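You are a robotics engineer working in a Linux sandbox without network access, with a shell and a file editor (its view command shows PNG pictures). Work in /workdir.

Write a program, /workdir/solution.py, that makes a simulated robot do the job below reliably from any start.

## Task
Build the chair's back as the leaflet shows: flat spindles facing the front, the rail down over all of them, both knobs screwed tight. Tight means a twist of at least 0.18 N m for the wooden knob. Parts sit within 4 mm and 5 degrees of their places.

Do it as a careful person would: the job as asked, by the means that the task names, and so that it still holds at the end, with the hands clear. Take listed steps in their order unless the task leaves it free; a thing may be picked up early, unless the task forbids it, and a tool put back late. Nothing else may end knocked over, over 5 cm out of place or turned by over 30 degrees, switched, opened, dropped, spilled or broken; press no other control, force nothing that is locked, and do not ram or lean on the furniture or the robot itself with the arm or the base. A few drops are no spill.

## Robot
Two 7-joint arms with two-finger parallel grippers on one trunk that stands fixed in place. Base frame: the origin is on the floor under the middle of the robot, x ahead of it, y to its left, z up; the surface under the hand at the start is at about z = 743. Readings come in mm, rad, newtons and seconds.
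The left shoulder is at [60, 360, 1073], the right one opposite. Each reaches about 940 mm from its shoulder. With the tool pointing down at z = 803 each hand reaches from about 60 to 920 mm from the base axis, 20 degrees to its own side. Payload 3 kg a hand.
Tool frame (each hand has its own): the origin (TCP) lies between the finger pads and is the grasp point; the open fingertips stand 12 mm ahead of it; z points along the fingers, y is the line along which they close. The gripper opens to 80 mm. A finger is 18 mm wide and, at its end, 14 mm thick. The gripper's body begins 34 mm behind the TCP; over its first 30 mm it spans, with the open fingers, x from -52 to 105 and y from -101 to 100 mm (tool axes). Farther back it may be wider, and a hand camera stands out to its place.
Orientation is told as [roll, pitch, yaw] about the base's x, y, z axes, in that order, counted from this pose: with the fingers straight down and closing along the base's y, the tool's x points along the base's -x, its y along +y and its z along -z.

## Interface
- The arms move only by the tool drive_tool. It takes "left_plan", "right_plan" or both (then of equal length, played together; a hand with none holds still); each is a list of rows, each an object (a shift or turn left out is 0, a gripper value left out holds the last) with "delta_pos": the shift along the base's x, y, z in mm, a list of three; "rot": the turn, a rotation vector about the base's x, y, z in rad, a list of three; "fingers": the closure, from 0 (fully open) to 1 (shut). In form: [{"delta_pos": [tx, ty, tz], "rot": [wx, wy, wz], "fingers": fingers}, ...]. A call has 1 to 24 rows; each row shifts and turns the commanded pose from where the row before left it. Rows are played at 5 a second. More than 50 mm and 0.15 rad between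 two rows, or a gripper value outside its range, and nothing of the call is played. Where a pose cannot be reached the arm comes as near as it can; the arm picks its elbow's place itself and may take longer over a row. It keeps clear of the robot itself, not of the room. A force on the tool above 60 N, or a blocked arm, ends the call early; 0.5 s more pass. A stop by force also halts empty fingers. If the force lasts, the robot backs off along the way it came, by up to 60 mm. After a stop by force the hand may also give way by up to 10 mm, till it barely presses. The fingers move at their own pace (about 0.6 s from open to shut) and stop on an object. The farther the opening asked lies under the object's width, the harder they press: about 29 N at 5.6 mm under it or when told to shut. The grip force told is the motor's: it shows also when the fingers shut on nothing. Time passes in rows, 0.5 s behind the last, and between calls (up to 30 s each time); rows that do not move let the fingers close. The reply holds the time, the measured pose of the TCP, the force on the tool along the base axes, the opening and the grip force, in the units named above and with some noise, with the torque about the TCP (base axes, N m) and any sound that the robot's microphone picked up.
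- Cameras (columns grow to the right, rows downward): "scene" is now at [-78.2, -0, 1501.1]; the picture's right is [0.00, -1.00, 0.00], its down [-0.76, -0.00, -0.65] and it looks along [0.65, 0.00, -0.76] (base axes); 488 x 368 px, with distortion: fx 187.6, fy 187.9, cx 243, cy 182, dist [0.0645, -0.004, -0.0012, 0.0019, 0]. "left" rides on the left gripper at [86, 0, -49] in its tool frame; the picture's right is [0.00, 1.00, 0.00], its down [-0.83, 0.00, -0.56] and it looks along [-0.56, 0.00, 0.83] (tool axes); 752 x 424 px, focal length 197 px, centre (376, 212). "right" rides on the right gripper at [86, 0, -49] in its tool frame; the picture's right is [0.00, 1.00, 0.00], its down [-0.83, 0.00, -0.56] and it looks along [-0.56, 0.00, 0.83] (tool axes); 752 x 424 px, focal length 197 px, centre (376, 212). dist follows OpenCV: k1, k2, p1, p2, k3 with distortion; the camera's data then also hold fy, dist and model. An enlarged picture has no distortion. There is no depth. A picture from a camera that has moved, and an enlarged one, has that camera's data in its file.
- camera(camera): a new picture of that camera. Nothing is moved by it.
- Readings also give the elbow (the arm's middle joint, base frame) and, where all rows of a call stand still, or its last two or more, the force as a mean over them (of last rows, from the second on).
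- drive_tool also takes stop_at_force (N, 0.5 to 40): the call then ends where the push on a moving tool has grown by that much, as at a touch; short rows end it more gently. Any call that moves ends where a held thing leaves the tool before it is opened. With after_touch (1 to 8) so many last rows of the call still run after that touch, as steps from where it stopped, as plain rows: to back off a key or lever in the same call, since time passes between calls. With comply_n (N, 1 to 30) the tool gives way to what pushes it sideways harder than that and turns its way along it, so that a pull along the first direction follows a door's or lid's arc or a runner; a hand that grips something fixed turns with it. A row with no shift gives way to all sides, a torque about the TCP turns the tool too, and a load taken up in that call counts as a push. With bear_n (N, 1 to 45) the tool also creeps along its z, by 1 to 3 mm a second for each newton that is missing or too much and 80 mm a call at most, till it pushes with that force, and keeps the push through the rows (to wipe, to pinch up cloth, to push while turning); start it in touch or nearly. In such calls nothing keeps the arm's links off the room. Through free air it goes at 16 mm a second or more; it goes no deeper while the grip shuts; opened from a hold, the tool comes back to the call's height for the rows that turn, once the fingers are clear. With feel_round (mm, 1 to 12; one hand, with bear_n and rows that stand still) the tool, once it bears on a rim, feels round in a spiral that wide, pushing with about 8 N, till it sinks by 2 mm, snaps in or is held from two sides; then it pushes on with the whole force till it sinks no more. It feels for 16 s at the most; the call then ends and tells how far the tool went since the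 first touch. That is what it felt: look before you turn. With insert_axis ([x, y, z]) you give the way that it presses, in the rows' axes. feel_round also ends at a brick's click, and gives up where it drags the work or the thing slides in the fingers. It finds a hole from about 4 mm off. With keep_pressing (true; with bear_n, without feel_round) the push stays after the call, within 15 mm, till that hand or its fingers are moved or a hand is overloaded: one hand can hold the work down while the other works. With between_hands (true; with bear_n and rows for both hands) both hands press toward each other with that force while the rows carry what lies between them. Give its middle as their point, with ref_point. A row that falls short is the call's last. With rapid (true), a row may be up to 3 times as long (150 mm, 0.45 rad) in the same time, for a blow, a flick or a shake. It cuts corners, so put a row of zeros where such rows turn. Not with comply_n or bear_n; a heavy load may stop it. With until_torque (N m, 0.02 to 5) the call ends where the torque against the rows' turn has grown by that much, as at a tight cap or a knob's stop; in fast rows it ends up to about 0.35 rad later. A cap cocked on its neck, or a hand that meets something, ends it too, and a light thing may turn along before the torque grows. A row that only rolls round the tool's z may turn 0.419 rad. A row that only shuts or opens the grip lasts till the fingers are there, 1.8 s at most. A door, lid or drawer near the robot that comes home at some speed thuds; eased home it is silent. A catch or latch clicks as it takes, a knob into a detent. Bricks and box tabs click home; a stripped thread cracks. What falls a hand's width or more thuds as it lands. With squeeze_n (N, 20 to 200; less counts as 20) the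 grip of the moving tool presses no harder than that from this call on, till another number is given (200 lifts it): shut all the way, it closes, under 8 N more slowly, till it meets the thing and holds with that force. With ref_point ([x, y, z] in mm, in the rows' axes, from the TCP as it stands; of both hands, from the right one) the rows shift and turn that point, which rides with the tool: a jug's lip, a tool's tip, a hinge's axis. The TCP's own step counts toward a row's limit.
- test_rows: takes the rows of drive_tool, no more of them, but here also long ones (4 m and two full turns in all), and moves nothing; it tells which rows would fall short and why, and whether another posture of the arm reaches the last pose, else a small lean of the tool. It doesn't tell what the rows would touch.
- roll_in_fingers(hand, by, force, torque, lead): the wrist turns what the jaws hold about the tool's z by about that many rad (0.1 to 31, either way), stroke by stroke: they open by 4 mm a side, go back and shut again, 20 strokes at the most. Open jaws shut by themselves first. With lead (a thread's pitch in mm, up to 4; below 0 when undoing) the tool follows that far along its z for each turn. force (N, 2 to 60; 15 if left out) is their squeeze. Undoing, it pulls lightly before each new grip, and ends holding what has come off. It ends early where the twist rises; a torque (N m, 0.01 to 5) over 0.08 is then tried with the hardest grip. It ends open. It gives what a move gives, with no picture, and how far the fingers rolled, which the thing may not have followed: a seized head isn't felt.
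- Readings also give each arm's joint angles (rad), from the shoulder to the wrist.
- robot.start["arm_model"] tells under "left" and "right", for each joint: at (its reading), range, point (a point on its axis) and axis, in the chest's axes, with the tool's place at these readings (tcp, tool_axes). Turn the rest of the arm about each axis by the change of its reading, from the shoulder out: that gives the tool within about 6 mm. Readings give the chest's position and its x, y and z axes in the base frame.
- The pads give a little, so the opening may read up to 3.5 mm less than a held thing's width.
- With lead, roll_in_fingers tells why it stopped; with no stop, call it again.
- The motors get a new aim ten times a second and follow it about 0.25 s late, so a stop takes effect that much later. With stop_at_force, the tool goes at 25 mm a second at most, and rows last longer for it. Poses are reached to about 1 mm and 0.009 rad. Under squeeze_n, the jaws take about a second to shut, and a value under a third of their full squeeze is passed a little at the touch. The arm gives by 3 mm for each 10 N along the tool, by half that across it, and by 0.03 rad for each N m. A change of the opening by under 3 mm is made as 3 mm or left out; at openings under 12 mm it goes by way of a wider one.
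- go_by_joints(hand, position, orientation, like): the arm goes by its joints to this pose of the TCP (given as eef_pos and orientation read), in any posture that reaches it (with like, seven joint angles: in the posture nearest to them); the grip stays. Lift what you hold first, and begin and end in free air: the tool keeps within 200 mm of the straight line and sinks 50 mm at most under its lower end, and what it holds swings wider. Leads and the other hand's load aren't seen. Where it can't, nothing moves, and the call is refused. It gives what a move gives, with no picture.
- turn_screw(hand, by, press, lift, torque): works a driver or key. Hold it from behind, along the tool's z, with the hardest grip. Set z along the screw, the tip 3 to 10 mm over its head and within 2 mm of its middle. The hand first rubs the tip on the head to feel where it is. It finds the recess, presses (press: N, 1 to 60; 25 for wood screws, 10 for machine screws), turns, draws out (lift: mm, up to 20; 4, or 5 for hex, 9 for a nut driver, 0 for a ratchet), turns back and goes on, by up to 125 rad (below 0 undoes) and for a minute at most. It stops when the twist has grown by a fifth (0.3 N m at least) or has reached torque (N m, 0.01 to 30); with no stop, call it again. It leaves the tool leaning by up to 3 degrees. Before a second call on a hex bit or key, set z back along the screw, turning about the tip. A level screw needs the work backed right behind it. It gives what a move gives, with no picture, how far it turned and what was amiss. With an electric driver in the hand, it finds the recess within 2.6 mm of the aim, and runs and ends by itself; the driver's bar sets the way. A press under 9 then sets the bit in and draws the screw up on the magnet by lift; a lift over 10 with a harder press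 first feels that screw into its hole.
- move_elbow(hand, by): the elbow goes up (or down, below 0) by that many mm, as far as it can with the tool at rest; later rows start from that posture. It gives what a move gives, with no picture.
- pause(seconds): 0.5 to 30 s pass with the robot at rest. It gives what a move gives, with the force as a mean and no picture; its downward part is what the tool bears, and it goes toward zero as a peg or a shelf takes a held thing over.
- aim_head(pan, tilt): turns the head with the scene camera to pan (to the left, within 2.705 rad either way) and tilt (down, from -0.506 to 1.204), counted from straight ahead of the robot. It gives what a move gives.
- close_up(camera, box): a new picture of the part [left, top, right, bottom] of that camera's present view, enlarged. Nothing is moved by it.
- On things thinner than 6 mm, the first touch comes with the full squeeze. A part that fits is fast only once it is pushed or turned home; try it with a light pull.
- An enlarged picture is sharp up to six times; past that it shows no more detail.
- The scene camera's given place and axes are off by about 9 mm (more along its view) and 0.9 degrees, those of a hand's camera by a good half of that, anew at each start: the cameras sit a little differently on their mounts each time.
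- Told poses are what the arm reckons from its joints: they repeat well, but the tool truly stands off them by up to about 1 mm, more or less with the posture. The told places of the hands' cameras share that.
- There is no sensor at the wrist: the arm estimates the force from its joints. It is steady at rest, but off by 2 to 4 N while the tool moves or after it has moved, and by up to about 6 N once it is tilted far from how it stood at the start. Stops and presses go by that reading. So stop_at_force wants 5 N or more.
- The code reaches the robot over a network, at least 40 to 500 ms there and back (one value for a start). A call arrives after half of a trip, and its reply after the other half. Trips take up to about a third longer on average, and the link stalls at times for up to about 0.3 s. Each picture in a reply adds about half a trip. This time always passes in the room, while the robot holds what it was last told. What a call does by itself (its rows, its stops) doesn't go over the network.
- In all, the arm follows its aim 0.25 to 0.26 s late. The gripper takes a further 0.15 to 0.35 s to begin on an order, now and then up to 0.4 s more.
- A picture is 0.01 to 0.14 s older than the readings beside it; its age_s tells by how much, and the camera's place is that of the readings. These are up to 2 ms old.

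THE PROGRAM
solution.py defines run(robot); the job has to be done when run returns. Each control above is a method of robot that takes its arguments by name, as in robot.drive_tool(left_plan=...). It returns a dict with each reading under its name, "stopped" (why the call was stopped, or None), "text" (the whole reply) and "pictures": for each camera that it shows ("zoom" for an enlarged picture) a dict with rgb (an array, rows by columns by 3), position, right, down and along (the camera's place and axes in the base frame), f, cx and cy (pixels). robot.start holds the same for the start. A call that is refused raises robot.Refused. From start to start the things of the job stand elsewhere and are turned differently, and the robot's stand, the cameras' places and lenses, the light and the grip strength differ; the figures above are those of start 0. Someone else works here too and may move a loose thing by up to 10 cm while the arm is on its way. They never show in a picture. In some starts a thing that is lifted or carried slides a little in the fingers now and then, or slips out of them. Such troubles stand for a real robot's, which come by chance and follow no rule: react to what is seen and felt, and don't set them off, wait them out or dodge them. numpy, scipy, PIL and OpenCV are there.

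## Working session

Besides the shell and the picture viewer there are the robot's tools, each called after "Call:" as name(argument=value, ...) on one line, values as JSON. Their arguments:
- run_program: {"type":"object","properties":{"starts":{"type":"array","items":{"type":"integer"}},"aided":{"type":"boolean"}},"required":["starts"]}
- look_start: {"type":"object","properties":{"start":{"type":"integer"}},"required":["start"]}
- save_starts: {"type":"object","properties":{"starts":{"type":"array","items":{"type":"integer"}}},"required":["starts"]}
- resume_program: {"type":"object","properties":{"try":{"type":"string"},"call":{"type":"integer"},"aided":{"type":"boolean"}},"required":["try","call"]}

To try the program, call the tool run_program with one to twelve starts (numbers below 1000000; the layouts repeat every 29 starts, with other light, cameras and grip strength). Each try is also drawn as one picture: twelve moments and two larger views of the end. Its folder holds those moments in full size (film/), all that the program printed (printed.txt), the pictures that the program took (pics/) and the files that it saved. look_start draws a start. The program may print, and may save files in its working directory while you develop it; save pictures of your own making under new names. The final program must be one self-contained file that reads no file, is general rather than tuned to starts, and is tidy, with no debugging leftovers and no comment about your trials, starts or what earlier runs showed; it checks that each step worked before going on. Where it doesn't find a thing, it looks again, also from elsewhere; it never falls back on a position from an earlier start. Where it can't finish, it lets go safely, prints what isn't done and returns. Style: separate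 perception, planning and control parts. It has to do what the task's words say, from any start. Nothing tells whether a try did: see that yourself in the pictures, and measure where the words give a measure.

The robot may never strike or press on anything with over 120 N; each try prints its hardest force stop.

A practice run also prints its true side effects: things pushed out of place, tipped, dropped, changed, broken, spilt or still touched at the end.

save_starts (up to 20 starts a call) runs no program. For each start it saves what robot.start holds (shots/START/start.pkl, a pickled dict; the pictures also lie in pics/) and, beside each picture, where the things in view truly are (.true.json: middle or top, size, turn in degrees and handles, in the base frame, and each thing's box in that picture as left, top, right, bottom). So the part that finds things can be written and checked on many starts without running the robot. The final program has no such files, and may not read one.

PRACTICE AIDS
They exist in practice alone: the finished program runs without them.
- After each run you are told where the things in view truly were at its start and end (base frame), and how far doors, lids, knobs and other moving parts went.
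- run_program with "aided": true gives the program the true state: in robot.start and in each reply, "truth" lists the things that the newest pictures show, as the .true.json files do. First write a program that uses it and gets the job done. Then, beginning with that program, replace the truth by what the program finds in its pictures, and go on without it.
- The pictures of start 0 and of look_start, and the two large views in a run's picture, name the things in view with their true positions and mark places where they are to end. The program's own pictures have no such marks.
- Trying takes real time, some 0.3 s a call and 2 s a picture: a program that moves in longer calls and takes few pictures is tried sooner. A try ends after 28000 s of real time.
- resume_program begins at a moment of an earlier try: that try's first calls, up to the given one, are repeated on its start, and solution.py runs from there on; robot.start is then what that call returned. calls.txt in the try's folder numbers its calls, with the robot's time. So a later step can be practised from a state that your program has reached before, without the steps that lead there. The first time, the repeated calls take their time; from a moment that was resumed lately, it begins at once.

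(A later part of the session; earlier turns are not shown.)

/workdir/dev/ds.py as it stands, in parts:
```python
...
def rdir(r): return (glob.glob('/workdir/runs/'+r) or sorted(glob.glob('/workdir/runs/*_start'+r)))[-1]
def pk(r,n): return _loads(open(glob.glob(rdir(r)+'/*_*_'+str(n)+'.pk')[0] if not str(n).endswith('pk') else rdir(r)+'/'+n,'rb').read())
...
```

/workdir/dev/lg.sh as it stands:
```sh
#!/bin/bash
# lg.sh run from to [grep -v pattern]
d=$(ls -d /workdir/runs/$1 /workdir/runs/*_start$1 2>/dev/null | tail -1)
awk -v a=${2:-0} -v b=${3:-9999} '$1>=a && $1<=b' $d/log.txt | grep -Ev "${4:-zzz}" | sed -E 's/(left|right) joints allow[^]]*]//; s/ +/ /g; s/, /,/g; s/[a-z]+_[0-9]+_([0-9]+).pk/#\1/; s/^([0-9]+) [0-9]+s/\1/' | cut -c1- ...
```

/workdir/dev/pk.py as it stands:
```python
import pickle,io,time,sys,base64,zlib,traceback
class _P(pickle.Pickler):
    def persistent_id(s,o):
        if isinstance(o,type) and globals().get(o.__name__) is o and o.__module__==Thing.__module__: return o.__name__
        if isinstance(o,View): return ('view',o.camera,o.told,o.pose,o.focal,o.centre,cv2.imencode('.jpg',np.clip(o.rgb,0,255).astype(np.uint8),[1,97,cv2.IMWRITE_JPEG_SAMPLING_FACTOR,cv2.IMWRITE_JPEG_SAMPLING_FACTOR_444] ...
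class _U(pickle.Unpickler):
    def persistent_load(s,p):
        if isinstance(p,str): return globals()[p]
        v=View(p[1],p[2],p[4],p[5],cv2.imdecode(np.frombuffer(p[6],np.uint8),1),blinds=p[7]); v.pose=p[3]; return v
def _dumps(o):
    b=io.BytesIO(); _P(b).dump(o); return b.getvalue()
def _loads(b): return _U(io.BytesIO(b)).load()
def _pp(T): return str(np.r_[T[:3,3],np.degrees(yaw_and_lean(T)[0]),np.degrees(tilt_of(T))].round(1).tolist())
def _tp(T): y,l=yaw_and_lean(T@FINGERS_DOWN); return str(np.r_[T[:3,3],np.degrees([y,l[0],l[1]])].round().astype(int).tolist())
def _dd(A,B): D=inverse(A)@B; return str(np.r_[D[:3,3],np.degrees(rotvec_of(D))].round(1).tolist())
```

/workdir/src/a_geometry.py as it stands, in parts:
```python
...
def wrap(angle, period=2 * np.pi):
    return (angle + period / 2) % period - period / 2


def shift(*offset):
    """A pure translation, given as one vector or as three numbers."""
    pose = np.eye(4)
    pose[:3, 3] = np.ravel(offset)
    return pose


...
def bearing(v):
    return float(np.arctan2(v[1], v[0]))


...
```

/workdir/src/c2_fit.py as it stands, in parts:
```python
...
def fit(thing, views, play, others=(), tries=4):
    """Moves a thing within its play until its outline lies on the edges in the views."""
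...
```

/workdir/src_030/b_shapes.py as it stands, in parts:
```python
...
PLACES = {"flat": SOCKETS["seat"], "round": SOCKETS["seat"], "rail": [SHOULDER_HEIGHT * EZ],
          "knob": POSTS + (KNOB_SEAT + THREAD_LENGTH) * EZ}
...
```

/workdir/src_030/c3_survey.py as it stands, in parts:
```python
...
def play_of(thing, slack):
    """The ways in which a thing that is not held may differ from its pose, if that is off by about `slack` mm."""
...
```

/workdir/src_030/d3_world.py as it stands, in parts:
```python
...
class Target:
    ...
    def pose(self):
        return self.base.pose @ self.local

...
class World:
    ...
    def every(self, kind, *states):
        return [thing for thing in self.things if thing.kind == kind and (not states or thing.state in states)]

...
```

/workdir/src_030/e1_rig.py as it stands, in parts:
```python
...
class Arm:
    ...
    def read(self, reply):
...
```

```bash
cd /workdir && dev/lg.sh 030_start314 365 600 | cut -c1-150 | awk 'NR<=200' ; ls runs/030_start314 | grep -v '^loc_\|^hand_' | tr '\n' ' '
```

```text
368 J r j3 0.4>0.0 z822 [-0.3,-0.5,0.1] 
370 locate knob True 0.94/170 [-0.6,1.3,0.5,0.0,0.0,0.0] #67
372 . stop r[449,263,758,90,0,0] z757.6 o50.9 F[0,0,-1] T0.09 
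373 . r[449,263,757,90,0,0] z756.8 o29.1 F[-1,0,-1] T0.11 
374 PUT right knob fitted 1 [439,-283,984,72,0,0] 984.5
377 stud True 0.92/103 [0.5,-0.6,-0.1,0.0,0.0,0.0] #68
377 inhand knob True 0.84/114 [-0.1,-0.9,-0.0,0.3,0.1,-0.0] 1 #69
379 . stop r[439,-281,984,72,0,0] z983.7 o29.1 F[0,-1,-1] T0.22 stopped in row 4 (right hand): the force on the tool changed by as much as was asked; 
379 lower knob True [-0.4,0.6,-0.7,0.2,0.1,0.2]
380 . r[439,-281,984,72,0,0] z983.6 o51.2 F[0,-1,-1] T0.23 
383 locate knob True 0.94/166 [-0.2,0.2,-0.2,0.0,0.0,-0.0] #70
383 -> fitted [438.8,-282.0,965.7,-18.4,0.0]
383 SCREW right [439,-282,984,57,0,0] 1.9 -1.479471517195937
386 locate knob True 0.94/166 [-0.4,0.3,-0.0,0.0,0.0,0.0] #71
387 . stop r[438,-282,984,56,0,0] z983.5 o42.2 F[0,0,-1] T0.04 
391 twist 3.80/-0.13
395 twist 3.80/0.01
399 twist 3.80/0.10
403 twist 3.80/-0.03
407 twist 3.80/-0.08
411 twist 3.80/-0.02
415 twist 3.80/0.00
419 twist 3.80/0.03
423 twist 3.80/-0.03
428 . rapi unti r[439,-282,977,-47,0,0] z976.9 o29.1 F[-2,0,-2] T0.06 stopped in row 21 (right hand): the torque grew by the amount asked; the command
429 twist 3.71/-0.08
433 twist 0.14/0.45
436 locate knob True 0.94/169 [-0.4,-0.5,0.2,0.0,0.0,0.0] #72
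438 J r j3 -0.8>-0.2 z1230 [0.1,-0.5,0.3] 
448 follow True 0.64/1920 [0.8,2.2,0.9,0.0,0.0,0.1]
450 J r j3 0.5>0.0 z1250 [0.7,-0.3,-0.3] 
458 follow True 0.65/3216 [-0.0,-1.2,-0.8,0.0,0.0,-0.0]
458 locate knob True 0.81/1091 [-0.2,0.1,0.1,0.0,0.0,0.0] OV
458 locate block True 0.70/1647 [0.2,0.2,-0.0,0.0,0.0,-0.0] OV
458 stock None missing [] sel knl flf1 knt1 bll flf5 flf3 rof6 rof4 rof2 rof0 raf0 #73 4cpu
458 se[613.3,-334.6,773.5,176.6,0.0] kn[638.6,262.3,738.4,0.0,0.0] bl[334.4,-412.8,771.3,171.3,0.0]
458 TAKE right knob loose None None [639,262,757,-135,0,32] at 19 w 30.0
462 J r j3 0.5>0.2 z822 [0.4,-0.2,0.5] 
464 locate knob True 0.96/198 [0.5,1.5,1.3,0.0,0.0,0.0] #74
466 . stop r[639,264,759,-135,0,32] z758.7 o50.9 F[-1,-1,0] T0.17 
467 . r[639,264,758,-135,0,32] z758.3 o28.8 F[-1,-1,0] T0.18 
468 PUT right knob fitted 0 [793,-304,985,102,0,32] 984.5
471 J r j3 -0.6>0.0 z1085 [-0.4,-0.6,0.3] 
474 stud True 0.90/88 [0.1,-0.9,0.1,0.0,0.0,0.0] #75
474 inhand knob True 0.94/152 [-0.1,-0.5,-0.9,-0.3,0.2,0.0] 1 #76
476 . stop r[794,-303,985,102,0,32] z984.8 o28.8 F[-3,-1,5] T0.22 
476 lower knob True [-0.2,-0.4,-0.7,-0.0,-0.2,0.0]
477 . r[794,-303,985,102,0,32] z984.7 o50.9 F[-1,0,0] T0.23 
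478 resync r [-1.7,-0.2,2.6,0.0,-0.1,-0.1]
480 locate knob True 0.92/201 [-0.1,0.3,0.4,0.0,0.0,-0.0] #77
480 -> fitted [793.6,-303.4,966.5,-123.4,0.0]
480 SCREW right [794,-303,985,49,0,0] 1.9 -0.48904189663707154
483 locate knob True 0.93/170 [0.2,-0.6,-0.5,0.0,0.0,-0.0] #78
484 . stop r[794,-304,985,49,0,0] z984.8 o41.9 F[-2,-1,-1] T0.05 
488 twist 3.80/-0.06
492 twist 3.80/0.03
496 twist 3.80/-0.01
500 twist 3.80/0.02
504 twist 3.80/-0.06
508 twist 3.80/-0.06
512 twist 3.80/-0.06
516 twist 3.80/-0.03
520 twist 3.80/-0.10
525 . rapi unti r[793,-304,979,-47,0,0] z978.8 o29.1 F[-2,0,-1] T-0.13 stopped in row 20 (right hand): the torque grew by the amount asked; the comman
526 twist 3.58/-0.21
530 twist 0.16/0.34
534 twist 0.16/0.25
538 twist 0.30/0.23
542 twist 0.54/0.39
545 locate knob True 0.95/169 [0.9,-0.0,0.2,0.0,0.0,-0.0] #79
556 follow True 0.64/1906 [0.6,2.1,0.7,0.0,0.0,-0.1]
558 J r j3 0.5>0.0 z1250 [0.5,-0.4,-0.2] 
566 follow True 0.64/3213 [-0.1,-1.0,-0.8,0.0,0.0,-0.1]
566 locate block True 0.70/1640 [-0.1,-0.1,0.2,0.0,0.0,-0.0] OV
566 stock None missing [] sel knt0 flf1 knt1 bll flf5 flf3 rof6 rof4 rof2 rof0 raf0 #80 3cpu
566 se[612.6,-334.8,773.5,176.5,0.0] bl[334.5,-412.7,771.5,171.3,0.0]
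569 J r j3 -0.8>-0.2 z1230 [0.1,-0.7,-0.6] 
569 END sel knt flf knt bll flf flf rof rof rof rof raf real 2042 cpu 424
cal_023_1.pk calls.txt film film.png log.txt pics printed.txt solution.py state_000.pk state_023.pk state_062.pk state_072.pk state_081.pk state_088.pk state_097.pk state_104.pk state_115.pk state_126.pk state_139.pk state_149.pk state_156.pk state_165.pk state_172.pk state_181.pk state_188.pk state_197.pk state_207.pk state_216.pk state_225.pk state_234.pk state_237.pk state_240.pk state_243.pk state_251.pk state_252.pk state_274.pk state_278.pk state_281.pk state_284.pk state_292.pk state_293.pk state_315.pk state_319.pk state_322.pk state_325.pk state_332.pk state_343.pk state_364.pk state_374.pk state_383.pk state_436.pk state_458.pk state_468.pk state_480.pk state_545.pk state_566.pk stock_043_2.pk stock_052_3.pk stock_062_4.pk stock_274_54.pk stock_315_59.pk stock_364_66.pk stock_458_73.pk stock_566_80.pk stud_377_68.pk stud_474_75.pk 
```

```bash
cd /workdir && cat dev/ds.py dev/i2.py dev/kt.sh; cat src/c2_fit.py
```

```text
import sys,glob,pickle,time
for f in sorted(glob.glob('/workdir/src/*.py')): exec(compile(open(f).read(),f,'exec'))
np.set_printoptions(suppress=True,precision=2,linewidth=200)
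RUNS={int(d.split('start')[1]):d for d in glob.glob('/workdir/runs/01[01]_start*')}
def load(s,n,mount=np.eye(4)):
    d=pickle.load(open((RUNS[s] if s in RUNS else s)+'/'+n+'.pkl','rb'))
    cam=d.get('camera') or ('scene' if 'scene' in n else 'left' if ('left' in n or n[:4] in('rail','knob')) else 'right')
    bl=d['blinds']
    if 'camera' not in d:
        F=d['told']@turn(0.596*EX); F[:3,3]=0
        bl=[box(carry(inverse(F),p).min(0),carry(inverse(F),p).max(0),0,F) for p in bl]
    v=View(cam,d['told'],d['focal'],d['centre'],cv2.imdecode(d['jpg'],1),mount[cam] if isinstance(mount,dict) else d.get('mount',mount),bl); v.d=d
    return v
def truth(s): return pickle.load(open(RUNS[s]+'/truth.pkl','rb'))
def hcat(ims):
    h=max(i.shape[0] for i in ims)
    return np.hstack([np.pad(i,((0,h-i.shape[0]),(0,2),(0,0))) for i in ims])
def vcat(ims):
    w=max(i.shape[1] for i in ims)
    return np.vstack([np.pad(i,((0,2),(0,w-i.shape[1]),(0,0))) for i in ims])
def show(im,n='a',w=None):
    if w and im.shape[1]>w: im=cv2.resize(im,None,fx=w/im.shape[1],fy=w/im.shape[1],interpolation=cv2.INTER_AREA)
    cv2.imwrite(f'/workdir/view/{n}.png',im[...,::-1] if im.ndim==3 else im)
def fitw(im,w): return cv2.resize(im,None,fx=w/im.shape[1],fy=w/im.shape[1],interpolation=cv2.INTER_AREA)
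def grey(a,lo,hi): return np.repeat((np.clip((np.nan_to_num(a)-lo)/(hi-lo),0,1)*255).astype(np.uint8)[...,None],3,-1)
def start(i): return pickle.load(open(f'/workdir/shots/{i}/start.pkl','rb'))
def true_things(tr):
    out=[]; leaf=None
    for x in tr:
        c=np.array(x['centre'],float); yaw=np.radians(x['yaw']); z0=x['foot_top_z'][0]; n=x['name']
        if n=='chair seat': out.append(Thing('seat',upright([*c[:2],z0+34],yaw)@shift(0,149.5,0)))
        elif n=='top rail': out.append(Thing('rail',upright([*c[:2],z0],yaw)@shift(0,27,0)))
        elif n=='wooden knob': out.append(Thing('knob',upright([*c[:2],z0],0)))
        elif n=='spindle block': out.append(Thing('block',upright([*c[:2],z0+35],yaw+(np.pi/2 if x['size'][0]<100 else 0))))
        elif 'spindle' in n:
            if x['tilt']<20: out.append(Thing(n.split()[0],upright([*c[:2],z0],yaw),'standing'))
            else: out.append(Thing(n.split()[0],upright(c,yaw)@turn(np.pi/2*EX)@shift(0,0,-94.5)))
        elif n=='leaflet': leaf=box(-np.array(x['size'])/2,np.array(x['size'])/2,0,upright(c,yaw))
    return out,leaf
def topview(th,leaf=None,sc=0.5,im=None,col=None):
    if im is None: im=np.full((int(1000*sc),int(1400*sc),3),255,np.uint8)
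    px=lambda P:np.int32(np.c_[(700-P[:,1])*sc,(1150-P[:,0])*sc]*16)
    for t in th:
        for p in t.pieces(): cv2.polylines(im,[cv2.convexHull(px(p))],True,col or ((200,0,0) if t.state=='loose' and t.kind in('flat','round') else (0,0,0)),1,cv2.LINE_AA,4)
    if leaf: cv2.polylines(im,[cv2.convexHull(px(carry(leaf[0],corners(-leaf[1],leaf[1]))))],True,(0,0,200),1,cv2.LINE_AA,4)
    for s in (1,-1): cv2.polylines(im,[px(ring(800,0,90)+(60,360*s,0))],True,(0,160,0),1,cv2.LINE_AA,4)
    return im

def draw(v,things,others=(),sc=1):
    im=np.ascontiguousarray(np.clip(v.rgb,0,255).astype(np.uint8))
    if sc!=1: im=cv2.resize(im,None,fx=sc,fy=sc,interpolation=cv2.INTER_CUBIC if sc>1 else cv2.INTER_AREA)
    for t in things:
        o=outline_of(t,v,others)
        if not o: continue
        off,cl=o.nearest_edges(3.5*o.tolerance()); ok=(cl>.22)&(abs(off)<1.3*o.tolerance())
        for p,k in zip((v.project(o.points)+.5)*sc-.5,ok): cv2.circle(im,tuple(int(x*16) for x in p),14,(0,255,0) if k else (255,0,255),-1,cv2.LINE_AA,4)
    return im if v.camera=='scene' else np.ascontiguousarray(im[::-1,::-1])
def boxfit(im,w,h):
    k=min(w/im.shape[1],h/im.shape[0]); return cv2.resize(im,None,fx=k,fy=k,interpolation=cv2.INTER_AREA)
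def sheet(ims,cols,n='a'): show(vcat([hcat(ims[i:i+cols]) for i in range(0,len(ims),cols)]),n)
def pp(T): return np.r_[T[:3,3],np.degrees(yaw_and_lean(T)[0]),np.degrees(tilt_of(T))]
def rect(v,o,ex,ey,xs,ys):
    X,Y=np.meshgrid(xs,ys); return np.clip(read_at(v.rgb,v.project(o+X[...,None]*ex+Y[...,None]*ey)),0,255).astype(np.uint8)
def gridded(v,o,ex,ey,xr,yr,st,g=10,gamma=1):
    xs=np.arange(xr[0],xr[1],st); ys=np.arange(yr[1],yr[0],-st)
    im=np.ascontiguousarray((255*(rect(v,o,ex,ey,xs,ys)/255)**gamma).astype(np.uint8)); ov=im.copy()
    X=range(int(np.ceil(xr[0]/g))*g,int(xr[1]),g); Y=range(int(np.ceil(yr[0]/g))*g,int(yr[1]),g)
    for x in X: ov[:,min(len(xs)-1,int(round((x-xr[0])/st)))]=(0,255,0)
    for y in Y: ov[min(len(ys)-1,int(round((yr[1]-y)/st)))]=(0,255,0)
    im=cv2.addWeighted(im,.75,ov,.25,0)
    for x in X: cv2.putText(im,str(x),(int((x-xr[0])/st),10),0,.35,(255,255,0))
    for y in Y: cv2.putText(im,str(y),(0,int((yr[1]-y)/st)),0,.35,(255,255,0))
    return im
exec(open('/workdir/dev/pk.py').read())
def rdir(r): return (glob.glob('/workdir/runs/'+r) or sorted(glob.glob('/workdir/runs/*_start'+r)))[-1]
def pk(r,n): return _loads(open(glob.glob(rdir(r)+'/*_*_'+str(n)+'.pk')[0] if not str(n).endswith('pk') else rdir(r)+'/'+n,'rb').read())
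def state(r,n): return _loads(zlib.decompress(open(rdir(r)+'/state_%03d.pk'%n,'rb').read()))
exec(open('/workdir/dev/ds.py').read())
_s=surest
def surest(f,l):
    if l==0.58: L.append(['%.2f'%x.match for x in sorted(f,key=lambda x:-x.match)[:1]])
    return _s(f,l)
for a in sys.argv[1:]:
    r,k=a.split('#'); _,views,w=pk(r,k); L=[]; old=list(w.things); t=time.time()
    Eyes(None,w).take_stock(views)
    print(a[1:].replace("_start","_"),'%.0fs'%(time.time()-t),*w.missing(),*sum(L,[]),*[x.kind[:2]+x.state[0]+_pp(x.pose).replace(" ","") for x in w.things if x not in old],flush=True)
#!/bin/bash
# true knob and flat yaws through the screwing
for d in "$@"; do echo -n "== $d"; awk '/SCREW/{printf "\n %s sw%s:",$4,$11; on=1; tot=0; x=substr($5,2)+0; y=$6+0; y0=""} on&&/ true /{for(i=4;i<=NF;i++){split(substr($i,2),a,"[,:]"); if($i~/^w/&&(a[1]-x)^2+(a[2]-y)^2<400) w=a[3]+0; if($i~/^f/) printf " f%d",a[3]}} !on&&/ true /&&/ w/{split($NF,a,":"); w=a[2]+0} on&&y0==""{y0=w; printf " from %d",w} on&&/stopped/{st=1} on&&/twist/{split($4,a,"/"); tot+=a[1]; if(tot>35||st) printf " %s%s@%d",st?"S":(a[1]>.6?"L":""),a[2],(y0-w+540)%360-180; st=0} on&&/heard/{printf " HEARD"} /follow|TROUBLE|END|TAKE/{on=0}' /workdir/runs/$d/log.txt; echo; done
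@dataclass
class Outline:
    """Points where a thing's edge should show in a view, with the edge's normals in the picture."""
    view: View
    points: np.ndarray
    normals: np.ndarray

    def edges(self, reach, count):
        """Offsets along the normals (pixels), and how clearly an edge of the right slant shows there (0 to 1)."""
        step = (np.zeros(len(self.points)) + reach)[:, None] / count
        offsets = step * np.arange(-count, count + 1)
        normals, width = self.normals[:, None], np.maximum(0.6 * step, 1.0)[..., None]
        line = self.view.project(self.points)[:, None] + offsets[..., None] * normals
        a, b, c, d = (read_at(self.view.tones, line + width * (out * normals + along * normals[..., ::-1] * (1, -1)))
                      for out in (1, -1) for along in (1, -1))
        contrast = np.maximum(np.linalg.norm(a + b - c - d, axis=-1) - 0.8 * np.linalg.norm(a - b + c - d, axis=-1), 0)
        return offsets, contrast / (contrast + 0.2) * self.view.contains(line)

    def nearest_edges(self, reach):
        """The offset and the clarity of the likeliest edge within `reach` pixels of each point."""
        offsets, clarity = self.edges(reach, 20)
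        best = np.argmax(clarity * np.exp(-np.linspace(-1, 1, 41) ** 2)
                         * (clarity >= ndimage.maximum_filter1d(clarity, 5, mode="constant", cval=1.0)), 1)
        rows = np.arange(len(best))
        near = np.clip(best[:, None] + np.arange(-3, 4), 0, 40)
        weight = np.maximum(clarity[rows[:, None], near] - 0.85 * clarity[rows, best][:, None], 1e-6)
        return (offsets[rows[:, None], near] * weight).sum(1) / weight.sum(1), clarity[rows, best] * (best > 0)

    def tolerance(self):
        """How many pixels a found edge may be off a well fitted outline."""
        return 0.7 + 0.3 * self.view.focal / self.view.depth(self.points)

    def rates(self, motions):
        """How far each point goes along its normal under each of some small motions."""
        pixels = self.view.project(self.points)
        return np.stack([((self.view.project(carry(motion, self.points)) - pixels) * self.normals).sum(1)
                         for motion in motions], 1)


def along_hull(view, solid, spacing):
    """Evenly spaced points on the border of a convex solid's picture, with their outward normals."""
    order = cv2.convexHull(view.project(solid).astype(np.float32), returnPoints=False).ravel()
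    loop = solid[np.r_[order, order[0]]]
    sides, depths = np.diff(view.project(loop), axis=0), view.depth(loop)
    marks = np.r_[0, np.cumsum(np.linalg.norm(sides, axis=1) * np.sqrt(depths[1:] * depths[:-1]) / view.focal)]
    at = np.arange(spacing / 2, marks[-1], spacing)
    side = np.searchsorted(marks, at) - 1
    share = ((at - marks[side]) / np.diff(marks)[side])[:, None]
    return loop[side] * (1 - share) + loop[side + 1] * share, unit(sides[side, ::-1] * (1, -1))


def outline_of(thing, view, others=()):
    """The visible silhouette and hole mouths of a thing; None if next to nothing of it is in view."""
    parts = []
    for body in thing.shape.bodies:
        pieces = [carry(thing.pose, piece) for piece in body]
        borders = [along_hull(view, piece, thing.shape.grain * max(1, np.ptp(piece, axis=0).max() / 180))
                   for piece in pieces if view.depth(piece).min() > 8]
        if borders:
            points, normals = map(np.vstack, zip(*borders))
            outside = read_at(view.cover(pieces), (view.project(points) + 1.8 * normals)[None])[0] == 0
            parts.append((points[outside], normals[outside]))
    for centre, radius in thing.shape.mouths:
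        mouth = carry(thing.pose, centre + ring(radius))
        if view.depth(mouth).min() > 8 and unit(view.eye - mouth[0]) @ thing.pose[:3, 2] > 0.25:
            parts.append(along_hull(view, mouth, 1.3))
    if not parts:
        return None
    points, normals = map(np.vstack, zip(*parts))
    seen = view.sees(points, [part for other in others if other is not thing for part in other.boxes()])
    return Outline(view, points[seen], normals[seen]) if seen.sum() >= 8 else None


@dataclass
class Play:
    """How far a pose may be off: typical shifts along, and turns about, the axes of a frame."""
    frame: np.ndarray
    shifts: tuple
    turns: tuple

    def motion(self, amounts):
        return self.frame @ shift(amounts[:3] * self.shifts) @ turn(amounts[3:] * self.turns) @ inverse(self.frame)

    def rates(self, outlines, amounts):
        back = inverse(self.motion(amounts))
        motions = [self.motion(amounts + 0.01 * one) @ back for one in np.eye(6)]
        return 100 * np.vstack([outline.rates(motions) for outline in outlines])


@dataclass
class Fit:
    """A fitted thing, the share of its outline that the pictures bear out, and how many points that is."""
    thing: Thing
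    match: float = 0.0
    count: int = 0


def importance(rates):
    """Weights, summing to one, that favour the few points which alone tell of some motion, such as a rod's ends."""
    leverage = (rates @ np.linalg.inv(rates.T @ rates + 20 * np.eye(6)) * rates).sum(1)
    weights = 1 + np.minimum(leverage / (leverage.mean() + 1e-9), 6)
    return weights / weights.sum()


def best_guess(outlines, rates, amounts, spread, rng):
    """Tries many changes of the amounts, ever more finely; gives the one that puts most points on edges."""
    steps = 40
    reach = 2.4 * spread * np.linalg.norm(rates, axis=1) + 4
    parts = np.split(reach, np.cumsum([len(outline.points) for outline in outlines])[:-1])
    clarity = np.vstack([outline.edges(part, steps)[1] for outline, part in zip(outlines, parts)])
    tolerance = np.concatenate([outline.tolerance() for outline in outlines])
    some = np.searchsorted(np.cumsum(importance(rates / tolerance[:, None])), np.arange(0.5, 250) / 250)
    clarity = np.pad(clarity[some], ((0, 0), (1, 1))).astype(np.float32)
    slopes = (rates * steps / reach[:, None])[some].T.astype(np.float32)
    starts = np.arange(len(some)) * clarity.shape[1]
    leaders = np.zeros((1, 6))
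    for width, blur, keep in ((1.0, 3.0, 60), (0.35, 2.0, 30), (0.16, 1.2, 12), (0.08, 0.8, 4), (0.04, 0.7, 1)):
        tries = np.vstack([leaders, leaders[rng.integers(len(leaders), size=600)]
                           + spread * width * rng.normal(size=(600, 6))])
        soft = ndimage.gaussian_filter1d(ndimage.maximum_filter1d(clarity, 2 * int(blur) + 1), blur, mode="constant")
        bins = np.clip(tries.astype(np.float32) @ slopes + (steps + 1.5), 0, 2 * steps + 2).astype(np.intp)
        score = soft.take(bins + starts).mean(1) - 0.003 * ((amounts + tries) ** 2).sum(1)
        leaders = tries[np.argsort(-score)[:keep]]
    return leaders[0]


def settle(thing, views, play, others, amounts, rng):
    """One search from the given amounts of play: coarse guesses first, then robust least squares."""
    free = np.r_[play.shifts, play.turns] > 0
    amounts = amounts * free
    for spread in (1.0, 0.3, 0, 0, 0, 0, 0):
        moved = replace(thing, pose=play.motion(amounts) @ thing.pose)
        outlines = [outline for outline in (outline_of(moved, view, others) for view in views) if outline]
        if not outlines:
            return Fit(thing)
        rates = play.rates(outlines, amounts)
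        tolerance = np.concatenate([outline.tolerance() for outline in outlines])
        if spread > 0:
            if spread * np.percentile(np.linalg.norm(rates, axis=1) / tolerance, 90) > 1:
                amounts = amounts + free * best_guess(outlines, rates, amounts, spread, rng)
            continue
        found = [outline.nearest_edges(3.5 * outline.tolerance()) for outline in outlines]
        offsets, clarity = map(np.concatenate, zip(*found))
        offsets, rates, change = offsets / tolerance, rates / tolerance[:, None], np.zeros(6)
        for _ in range(6):
            weight = clarity / (1 + (offsets - rates @ change) ** 2) ** 2
            change = np.linalg.solve((rates.T * weight) @ rates + np.eye(6), (rates.T * weight) @ offsets - amounts)
        amounts = amounts + change
        if np.abs(rates @ change).max() < 0.2:
            break
    borne_out = np.clip(clarity / 0.15 - 1, 0, 1) / (1 + ((offsets - rates @ change) / 1.3) ** 4)
    match = float(borne_out @ importance(rates)) * len(rates) / (len(rates) + 8)
    return Fit(replace(thing, pose=play.motion(amounts) @ thing.pose), match, len(rates))


def fit(thing, views, play, others=(), tries=4):
    """Moves a thing within its play until its outline lies on the edges in the views."""
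    rng = np.random.default_rng(0)
    others = [other for other in others if other is not thing]
    corners_of_play = rng.uniform(0.5, 1.0, (tries, 6)) * rng.choice([-1, 1], (tries, 6))
    starts = [np.zeros(6)] + [sign * start for start in corners_of_play for sign in (1, -1)]
    return best(settle(thing, views, play, others, start, rng) for start in starts[:tries])


def best(fits):
    return max(fits, key=lambda one: one.match)


class Sighting:
    """The edges that bear out a fit in one view: points of the thing, and the lines they were seen on."""

    def __init__(self, view, fitted):
        self.view = view
        outline = outline_of(fitted.thing, view)
        tolerance = outline.tolerance()
        offsets, clarity = outline.nearest_edges(3.5 * tolerance)
        good = (clarity > 0.25) & (np.abs(offsets) < 1.5 * tolerance)
        self.points = carry(inverse(fitted.thing.pose), outline.points[good])
        self.pixels = (view.project(outline.points) + offsets[:, None] * outline.normals)[good]
        self.normals = (outline.normals / tolerance[:, None])[good]

    def misses(self, pose):
        return ((self.view.project(carry(pose, self.points)) - self.pixels) * self.normals).sum(1)


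def calibrate(seat, sightings):
    """Finds the cameras' mounts from sightings of the seat.

    Corrects the seat's pose and the views; gives the mounts and the error that is left."""
    cameras = sorted({sighting.view.camera for sighting in sightings})
    spreads = np.r_[30, 30, 30, 0.2, np.tile([6, 6, 6, 0.015, 0.015, 0.015], len(cameras))]
    first_guess = seat.pose

    def adopt(amounts):
        values = amounts * spreads
        mounts = {camera: shift(own[:3]) @ turn(own[3:]) for camera, own in zip(cameras, values[4:].reshape(-1, 6))}
        for view in (sighting.view for sighting in sightings):
            view.pose = view.told @ mounts[view.camera]
        seat.pose = first_guess @ upright(values[:3], values[3])
        return mounts

    def misses(amounts):
        adopt(amounts)
        return np.concatenate([sighting.misses(seat.pose) for sighting in sightings] + [amounts])

    rough = least_squares(misses, np.zeros(len(spreads)), ftol=1e-3)
    final = least_squares(misses, rough.x, loss="soft_l1", ftol=1e-5)
    return adopt(final.x), float(np.sqrt(np.mean(final.fun ** 2)))
```

```bash
cd /workdir && grep -n "def play_of" -A28 src/c3_survey.py; grep -n "def refit" -A22 src/c3_survey.py; sed -n 1,135p src/b_shapes.py
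```

```text
187:def play_of(thing, slack):
188-    """The ways in which a thing that is not held may differ from its pose, if that is off by about `slack` mm."""
189-    if thing.kind in SPINDLES and thing.state != "loose":
190-        return Play(thing.pose @ shift(12 * EZ), (slack, slack, 0.6), (0.008, 0.008, 0.2 * (thing.kind == "flat")))
191-    if thing.kind == "knob" and thing.state != "loose":
192-        return Play(thing.pose, (slack / 2, slack / 2, 3.0), (0, 0, 0))
193-    if not lies_level(thing):
194-        turns = (0.03, 0.006, 0.006) if thing.kind == "rail" else (0.008, 0.008, 0.05 * (thing.kind == "flat"))
195-        shifts = (2.5, 1, 1) if thing.kind == "rail" else (0.7, 0.7, 2.5)
196-        return Play(thing.pose @ shift(thing.shape.middle), slack * np.array(shifts), slack * np.array(turns))
197-    if thing.kind == "rail":
198-        return Play(thing.pose, (2.5 * slack, slack, 0.6), (0, 0, slack / 150))
199-    length = np.ptp(thing.shape.points, axis=0).max()
200-    spins = thing.kind != "knob" or 0.2 < tilt_of(thing.pose) < 3
201-    return Play(shift(thing.middle), (slack, slack, 0.6), (0, 0, spins * 1.6 * slack / length))
202-
203-
204-def play_in_hand(thing, tool, slack):
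205-    """The ways in which a thing may have slid between the fingers."""
206-    frame = shift(tool[:3, 3])
207-    sideways = unit(np.cross(tool[:3, 1], thing.pose[:3, 2] + 0.1 * tool[:3, 2]))
208-    frame[:3, :3] = np.c_[sideways, tool[:3, 1], np.cross(sideways, tool[:3, 1])]
209-    turns = {"knob": (0.01, 0.01 * slack, 0), "rail": (0.01, 0.008 * slack, 0.005 * slack),
210-             "round": (0.008, 0.015 * slack, 0), "flat": (0.008, 0.015 * slack, 0.03 * slack)}
211-    return Play(frame, (slack, 1.0, slack), turns[thing.kind])
212-
213-
214-def refit(thing, views, others, slacks=(2.5, 8.0)):
215-    """A thing near where it is thought to be. A spindle in a hole may have any yaw, and either kind until fitted."""
214:def refit(thing, views, others, slacks=(2.5, 8.0)):
215-    """A thing near where it is thought to be. A spindle in a hole may have any yaw, and either kind until fitted."""
216-    guesses = [thing]
217-    if thing.kind in SPINDLES and thing.state == "standing":
218-        guesses = [replace(thing, kind="round")] + [replace(thing, kind="flat", pose=thing.pose @ turn(yaw * EZ))
219-                                                    for yaw in np.arange(-2, 4) * np.pi / 6]
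220-    fits = []
221-    for slack in slacks:
222-        fits += [fit(guess, views, play_of(guess, slack), others, 1 if len(guesses) > 1 else 3) for guess in guesses]
223-        if best(fits).match > 0.7:
224-            break
225-    return best(fits)
226-
227-
228-def find_on_table(kind, views, table, known):
229-    """Fits for a thing of a kind that rests on the table and is none of the known ones."""
230-    fits = []
231-    for up in WAYS_UP[kind]:
232-        guesses = [Thing(kind, pose) for pose in guesses_on_table(kind, up, views, table, known)]
233-        fits += [fit(guess, views, play_of(guess, 5.0), known, 3) for guess in guesses]
234-        if fits and best(fits).match > 0.85 and kind != "flat":
235-            break
236-    return fits
# ======================================================================================
# The shapes of the things
# ======================================================================================

PARTS = {"flat": 3, "round": 4, "rail": 1, "knob": 2}  # how many of each, in the leaflet's order
NAMES = {"flat": "flat spindle", "round": "round spindle", "rail": "top rail", "knob": "knob"}
SPINDLES, SPINDLE_DEPTH = ("flat", "round"), 24.0
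SEAT_THICKNESS, HOLE_RADIUS = 34.0, 6.9
SHOULDER_HEIGHT, POST_GRIP, STUD_HEIGHT = 150.0, 174.0, 199.0
RAIL_HEIGHT, RAIL_WIDTH = 36.0, 26.0
THREAD_PITCH, THREAD_LENGTH, KNOB_GRIP, TIGHT_TWIST = 1.0, 6.5, 18.5, 0.18
KNOB_SEAT = SHOULDER_HEIGHT + RAIL_HEIGHT
BLOCK_HEIGHT, BLOCK_DEPTH = 35.0, 25.0
TABLE_HEIGHT = 743.0  # nominal; the true height follows from the seat once it is seen
ROUND_PROFILE = [(0, 4.4), (3, 5.9), (25, 5.8), (45, 8.3), (61, 9.45), (85, 6.0), (91.8, 7.9), (100, 5.73),
                 (165, 4.52), (183, 4.55), (188.3, 2.4)]
STUD_PROFILE = [(185, 2.9), (197, 2.9), (198.3, 1.9)]


def back_curve(x):
    """Points of the bow that holes, posts and rail follow; x runs along it, y to the rear."""
    x = np.asarray(x, float)
    return np.stack([x, -41.0 * (x / 178.0) ** 2, 0 * x], -1)


def back_heading(x):
    return bearing(back_curve(x + 1) - back_curve(x - 1))


HOLES = back_curve(44.0 * np.arange(-3, 4))
POSTS = back_curve([-178.0, 178.0])
HOLE_KINDS = ("round", "flat", "round", "flat", "round", "flat", "round")
SOCKETS = {"seat": HOLES - SPINDLE_DEPTH * EZ, "block": np.outer(48.0 * np.arange(-3, 4), EX) - BLOCK_DEPTH * EZ}
PLACES = {"flat": SOCKETS["seat"], "round": SOCKETS["seat"], "rail": [SHOULDER_HEIGHT * EZ],
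          "knob": POSTS + (KNOB_SEAT + THREAD_LENGTH) * EZ}
SEAT_MIDDLE = np.array([0.0, -155.0, 0.0])


@dataclass
class Shape:
    """For the cameras: bodies made of convex pieces, and hole mouths, traced every `grain` mm.
    For collisions: rounded boxes where it stands still, and balls where it is carried."""
    bodies: list
    boxes: list
    balls: np.ndarray = None
    mouths: list = field(default_factory=list)
    grain: float = 2.0

    @cached_property
    def pieces(self):
        return sum(self.bodies, [])

    @cached_property
    def points(self):
        return np.vstack(self.pieces)

    @cached_property
    def middle(self):
        return (self.points.min(0) + self.points.max(0)) / 2


def turned(profile, at=(0.0, 0.0, 0.0)):
    """The convex pieces of a turned part, from its (height, radius) profile."""
    return [np.vstack([ring(r0, z0), ring(r1, z1)]) + at
            for (z0, r0), (z1, r1) in zip(profile, profile[1:]) if z1 > z0]


def box(low, high, radius=0.0, frame=np.eye(4)):
    low, high = np.array(low, float), np.array(high, float)
    return frame @ shift((low + high) / 2), (high - low) / 2 - radius, radius


def box_corners(frame, half, radius):
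    return carry(frame, corners(-half - radius, half + radius))


def moved_boxes(pose, boxes):
    return [(pose @ frame, half, radius) for frame, half, radius in boxes]


class Obstacles:
    """Rounded boxes and the table, with the clearance that balls have from them."""

    def __init__(self, boxes, table):
        self.table = table
        self.centres = np.array([frame[:3, 3] for frame, _, _ in boxes]).reshape(-1, 3)
        self.axes = np.array([frame[:3, :3] for frame, _, _ in boxes]).reshape(-1, 3, 3)
        self.halves = np.array([half for _, half, _ in boxes]).reshape(-1, 3)
        self.radii = np.array([radius for _, _, radius in boxes])
        self.bounds = np.einsum("kij,kj->ki", np.abs(self.axes), self.halves) + self.radii[:, None]

    def clearance(self, balls, enough=40.0):
        centres, radii = balls[:, :3], balls[:, 3]
        least = min(enough, (centres[:, 2] - radii).min() - self.table)
        offsets = centres[:, None] - self.centres
        i, k = np.nonzero(np.all(np.abs(offsets) < self.bounds + (radii + enough)[:, None, None], -1))
        if len(i) == 0:
            return least
        beyond = np.abs(np.einsum("ni,nij->nj", offsets[i, k], self.axes[k])) - self.halves[k]
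        distance = np.linalg.norm(np.maximum(beyond, 0), axis=1) + np.minimum(beyond.max(1), 0)
        return min(least, (distance - radii[i] - self.radii[k]).min())


def moved_balls(pose, balls):
    return np.c_[carry(pose, balls[:, :3]), balls[:, 3]]


def rod(radius, foot, top, at=(0.0, 0.0, 0.0)):
    return box((-radius, -radius, foot), (radius, radius, top), 0.8 * min(radius, (top - foot) / 2), shift(at))


def ball_grid(xs, ys, zs, radius):
    return np.array([(*centre, radius) for centre in itertools.product(xs, ys, zs)], float)


def round_spindle_shape():
    heights = np.arange(5.0, 186, 7.5)
    balls = np.c_[0 * heights, 0 * heights, heights, np.interp(heights, *np.array(ROUND_PROFILE).T)]
    return Shape([turned(ROUND_PROFILE)], [rod(9.3, 0, 100), rod(5.5, 100, 189)], balls)


def flat_spindle_shape():
    quarter = np.array([(4.65, 4.45, 62), (15.25, 4.45, 126.5), (3.8, 4.45, 154.3),
                        (3.95, 5.3, 62), (14.55, 5.3, 126.5), (3.1, 5.3, 153.6)])
    paddle = np.vstack([quarter * (x, y, 1) for x in (-1, 1) for y in (-1, 1)])
    pieces = turned([(0, 4.4), (3, 5.88), (64, 5.88)]) + [paddle] + turned([(152, 4.54), (183, 4.54), (188.3, 2.4)])
    balls = np.vstack([ball_grid([0], [0], np.arange(5.0, 186, 7.5), 5.5),
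                       ball_grid([-10, 10], [0], [120, 128], 6), ball_grid([-5, 5], [0], [90, 105, 140], 6)])
    return Shape([pieces], [rod(5.8, 0, 189), box((-16, -6, 75), (16, 6, 150), 5)], balls)


def seat_shape():
    rear = back_curve(np.linspace(-188, 188, 25)) + 28.6 * EY
    flank = [(205, -41), (210, -150), (209, -195), (204, -298), (188, -328)]
    outline = np.vstack([rear[:, :2], flank, np.array(flank) * (-1, 1)])
```

```bash
cd /workdir && cat > dev/fy.py <<'EOF'
exec(open('/workdir/dev/ds.py').read())
# flats' yaw from the overviews of each stock
for r in sys.argv[1:]:
    for f in sorted(glob.glob(rdir(r)+'/stock_*.pk')):
        _,views,w=pk(r,f.split('/')[-1])
        fl=sorted(w.every('flat','fitted'),key=lambda t:t.place)
        if len(fl)<3: continue
        out=[]
        for t in fl:
            t=replace(t,pose=w.seat.pose@shift(PLACES['flat'][t.place]))
            oth=[o for o in w.things if o.hole!=t.hole]
            g=fit(t,views,play_of(t,1.0),oth,3)
            y=np.degrees(wrap(bearing((inverse(w.seat.pose)@g.thing.pose)[:3,0]),np.pi))
            out.append('%d: %5.1f (%.2f/%d)'%(t.place,y,g.match,g.count))
        print(r,f.split('/')[-1],*out,flush=True)
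EOF
python3 dev/fy.py 030_start314 030_start291 030_start299
```

```text
030_start314 stock_274_54.pk 1:  -3.2 (0.91/783) 3:   1.9 (0.87/651) 5:   0.7 (0.89/594)
030_start314 stock_315_59.pk 1:  -2.6 (0.90/779) 3:  -1.9 (0.87/652) 5:   0.1 (0.88/591)
030_start314 stock_364_66.pk 1:  -1.0 (0.91/561) 3:   3.2 (0.91/491) 5:   3.9 (0.90/406)
030_start314 stock_458_73.pk 1:   6.4 (0.92/561) 3:  10.3 (0.91/497) 5:   4.0 (0.93/411)
030_start314 stock_566_80.pk 1:   5.8 (0.92/564) 3:  10.1 (0.93/486) 5:   7.4 (0.91/395)
030_start291 stock_212_44.pk 1:  -5.4 (0.86/743) 3:  -2.0 (0.86/774) 5:   3.2 (0.86/743)
030_start291 stock_255_48.pk 1:  -5.3 (0.86/577) 3:  -3.2 (0.85/618) 5:   3.0 (0.87/590)
030_start291 stock_350_55.pk 1:  -6.5 (0.86/573) 3:  -2.9 (0.84/613) 5:   2.1 (0.86/588)
030_start291 stock_476_62.pk 1:  -5.3 (0.87/575) 3:  -3.3 (0.85/621) 5:   2.9 (0.87/593)
030_start299 stock_366_54.pk 1:   1.6 (0.89/665) 3:  -2.0 (0.88/690) 5:   5.7 (0.87/737)
030_start299 stock_419_61.pk 1:   0.6 (0.94/481) 3:  -2.5 (0.91/520) 5:   5.7 (0.89/556)
030_start299 stock_556_68.pk 1:   1.4 (0.93/481) 3:  -2.1 (0.93/519) 5:   2.8 (0.87/550)
030_start299 stock_789_75.pk 1:   1.8 (0.93/481) 3:  -0.6 (0.92/516) 5:   4.7 (0.86/551)
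```

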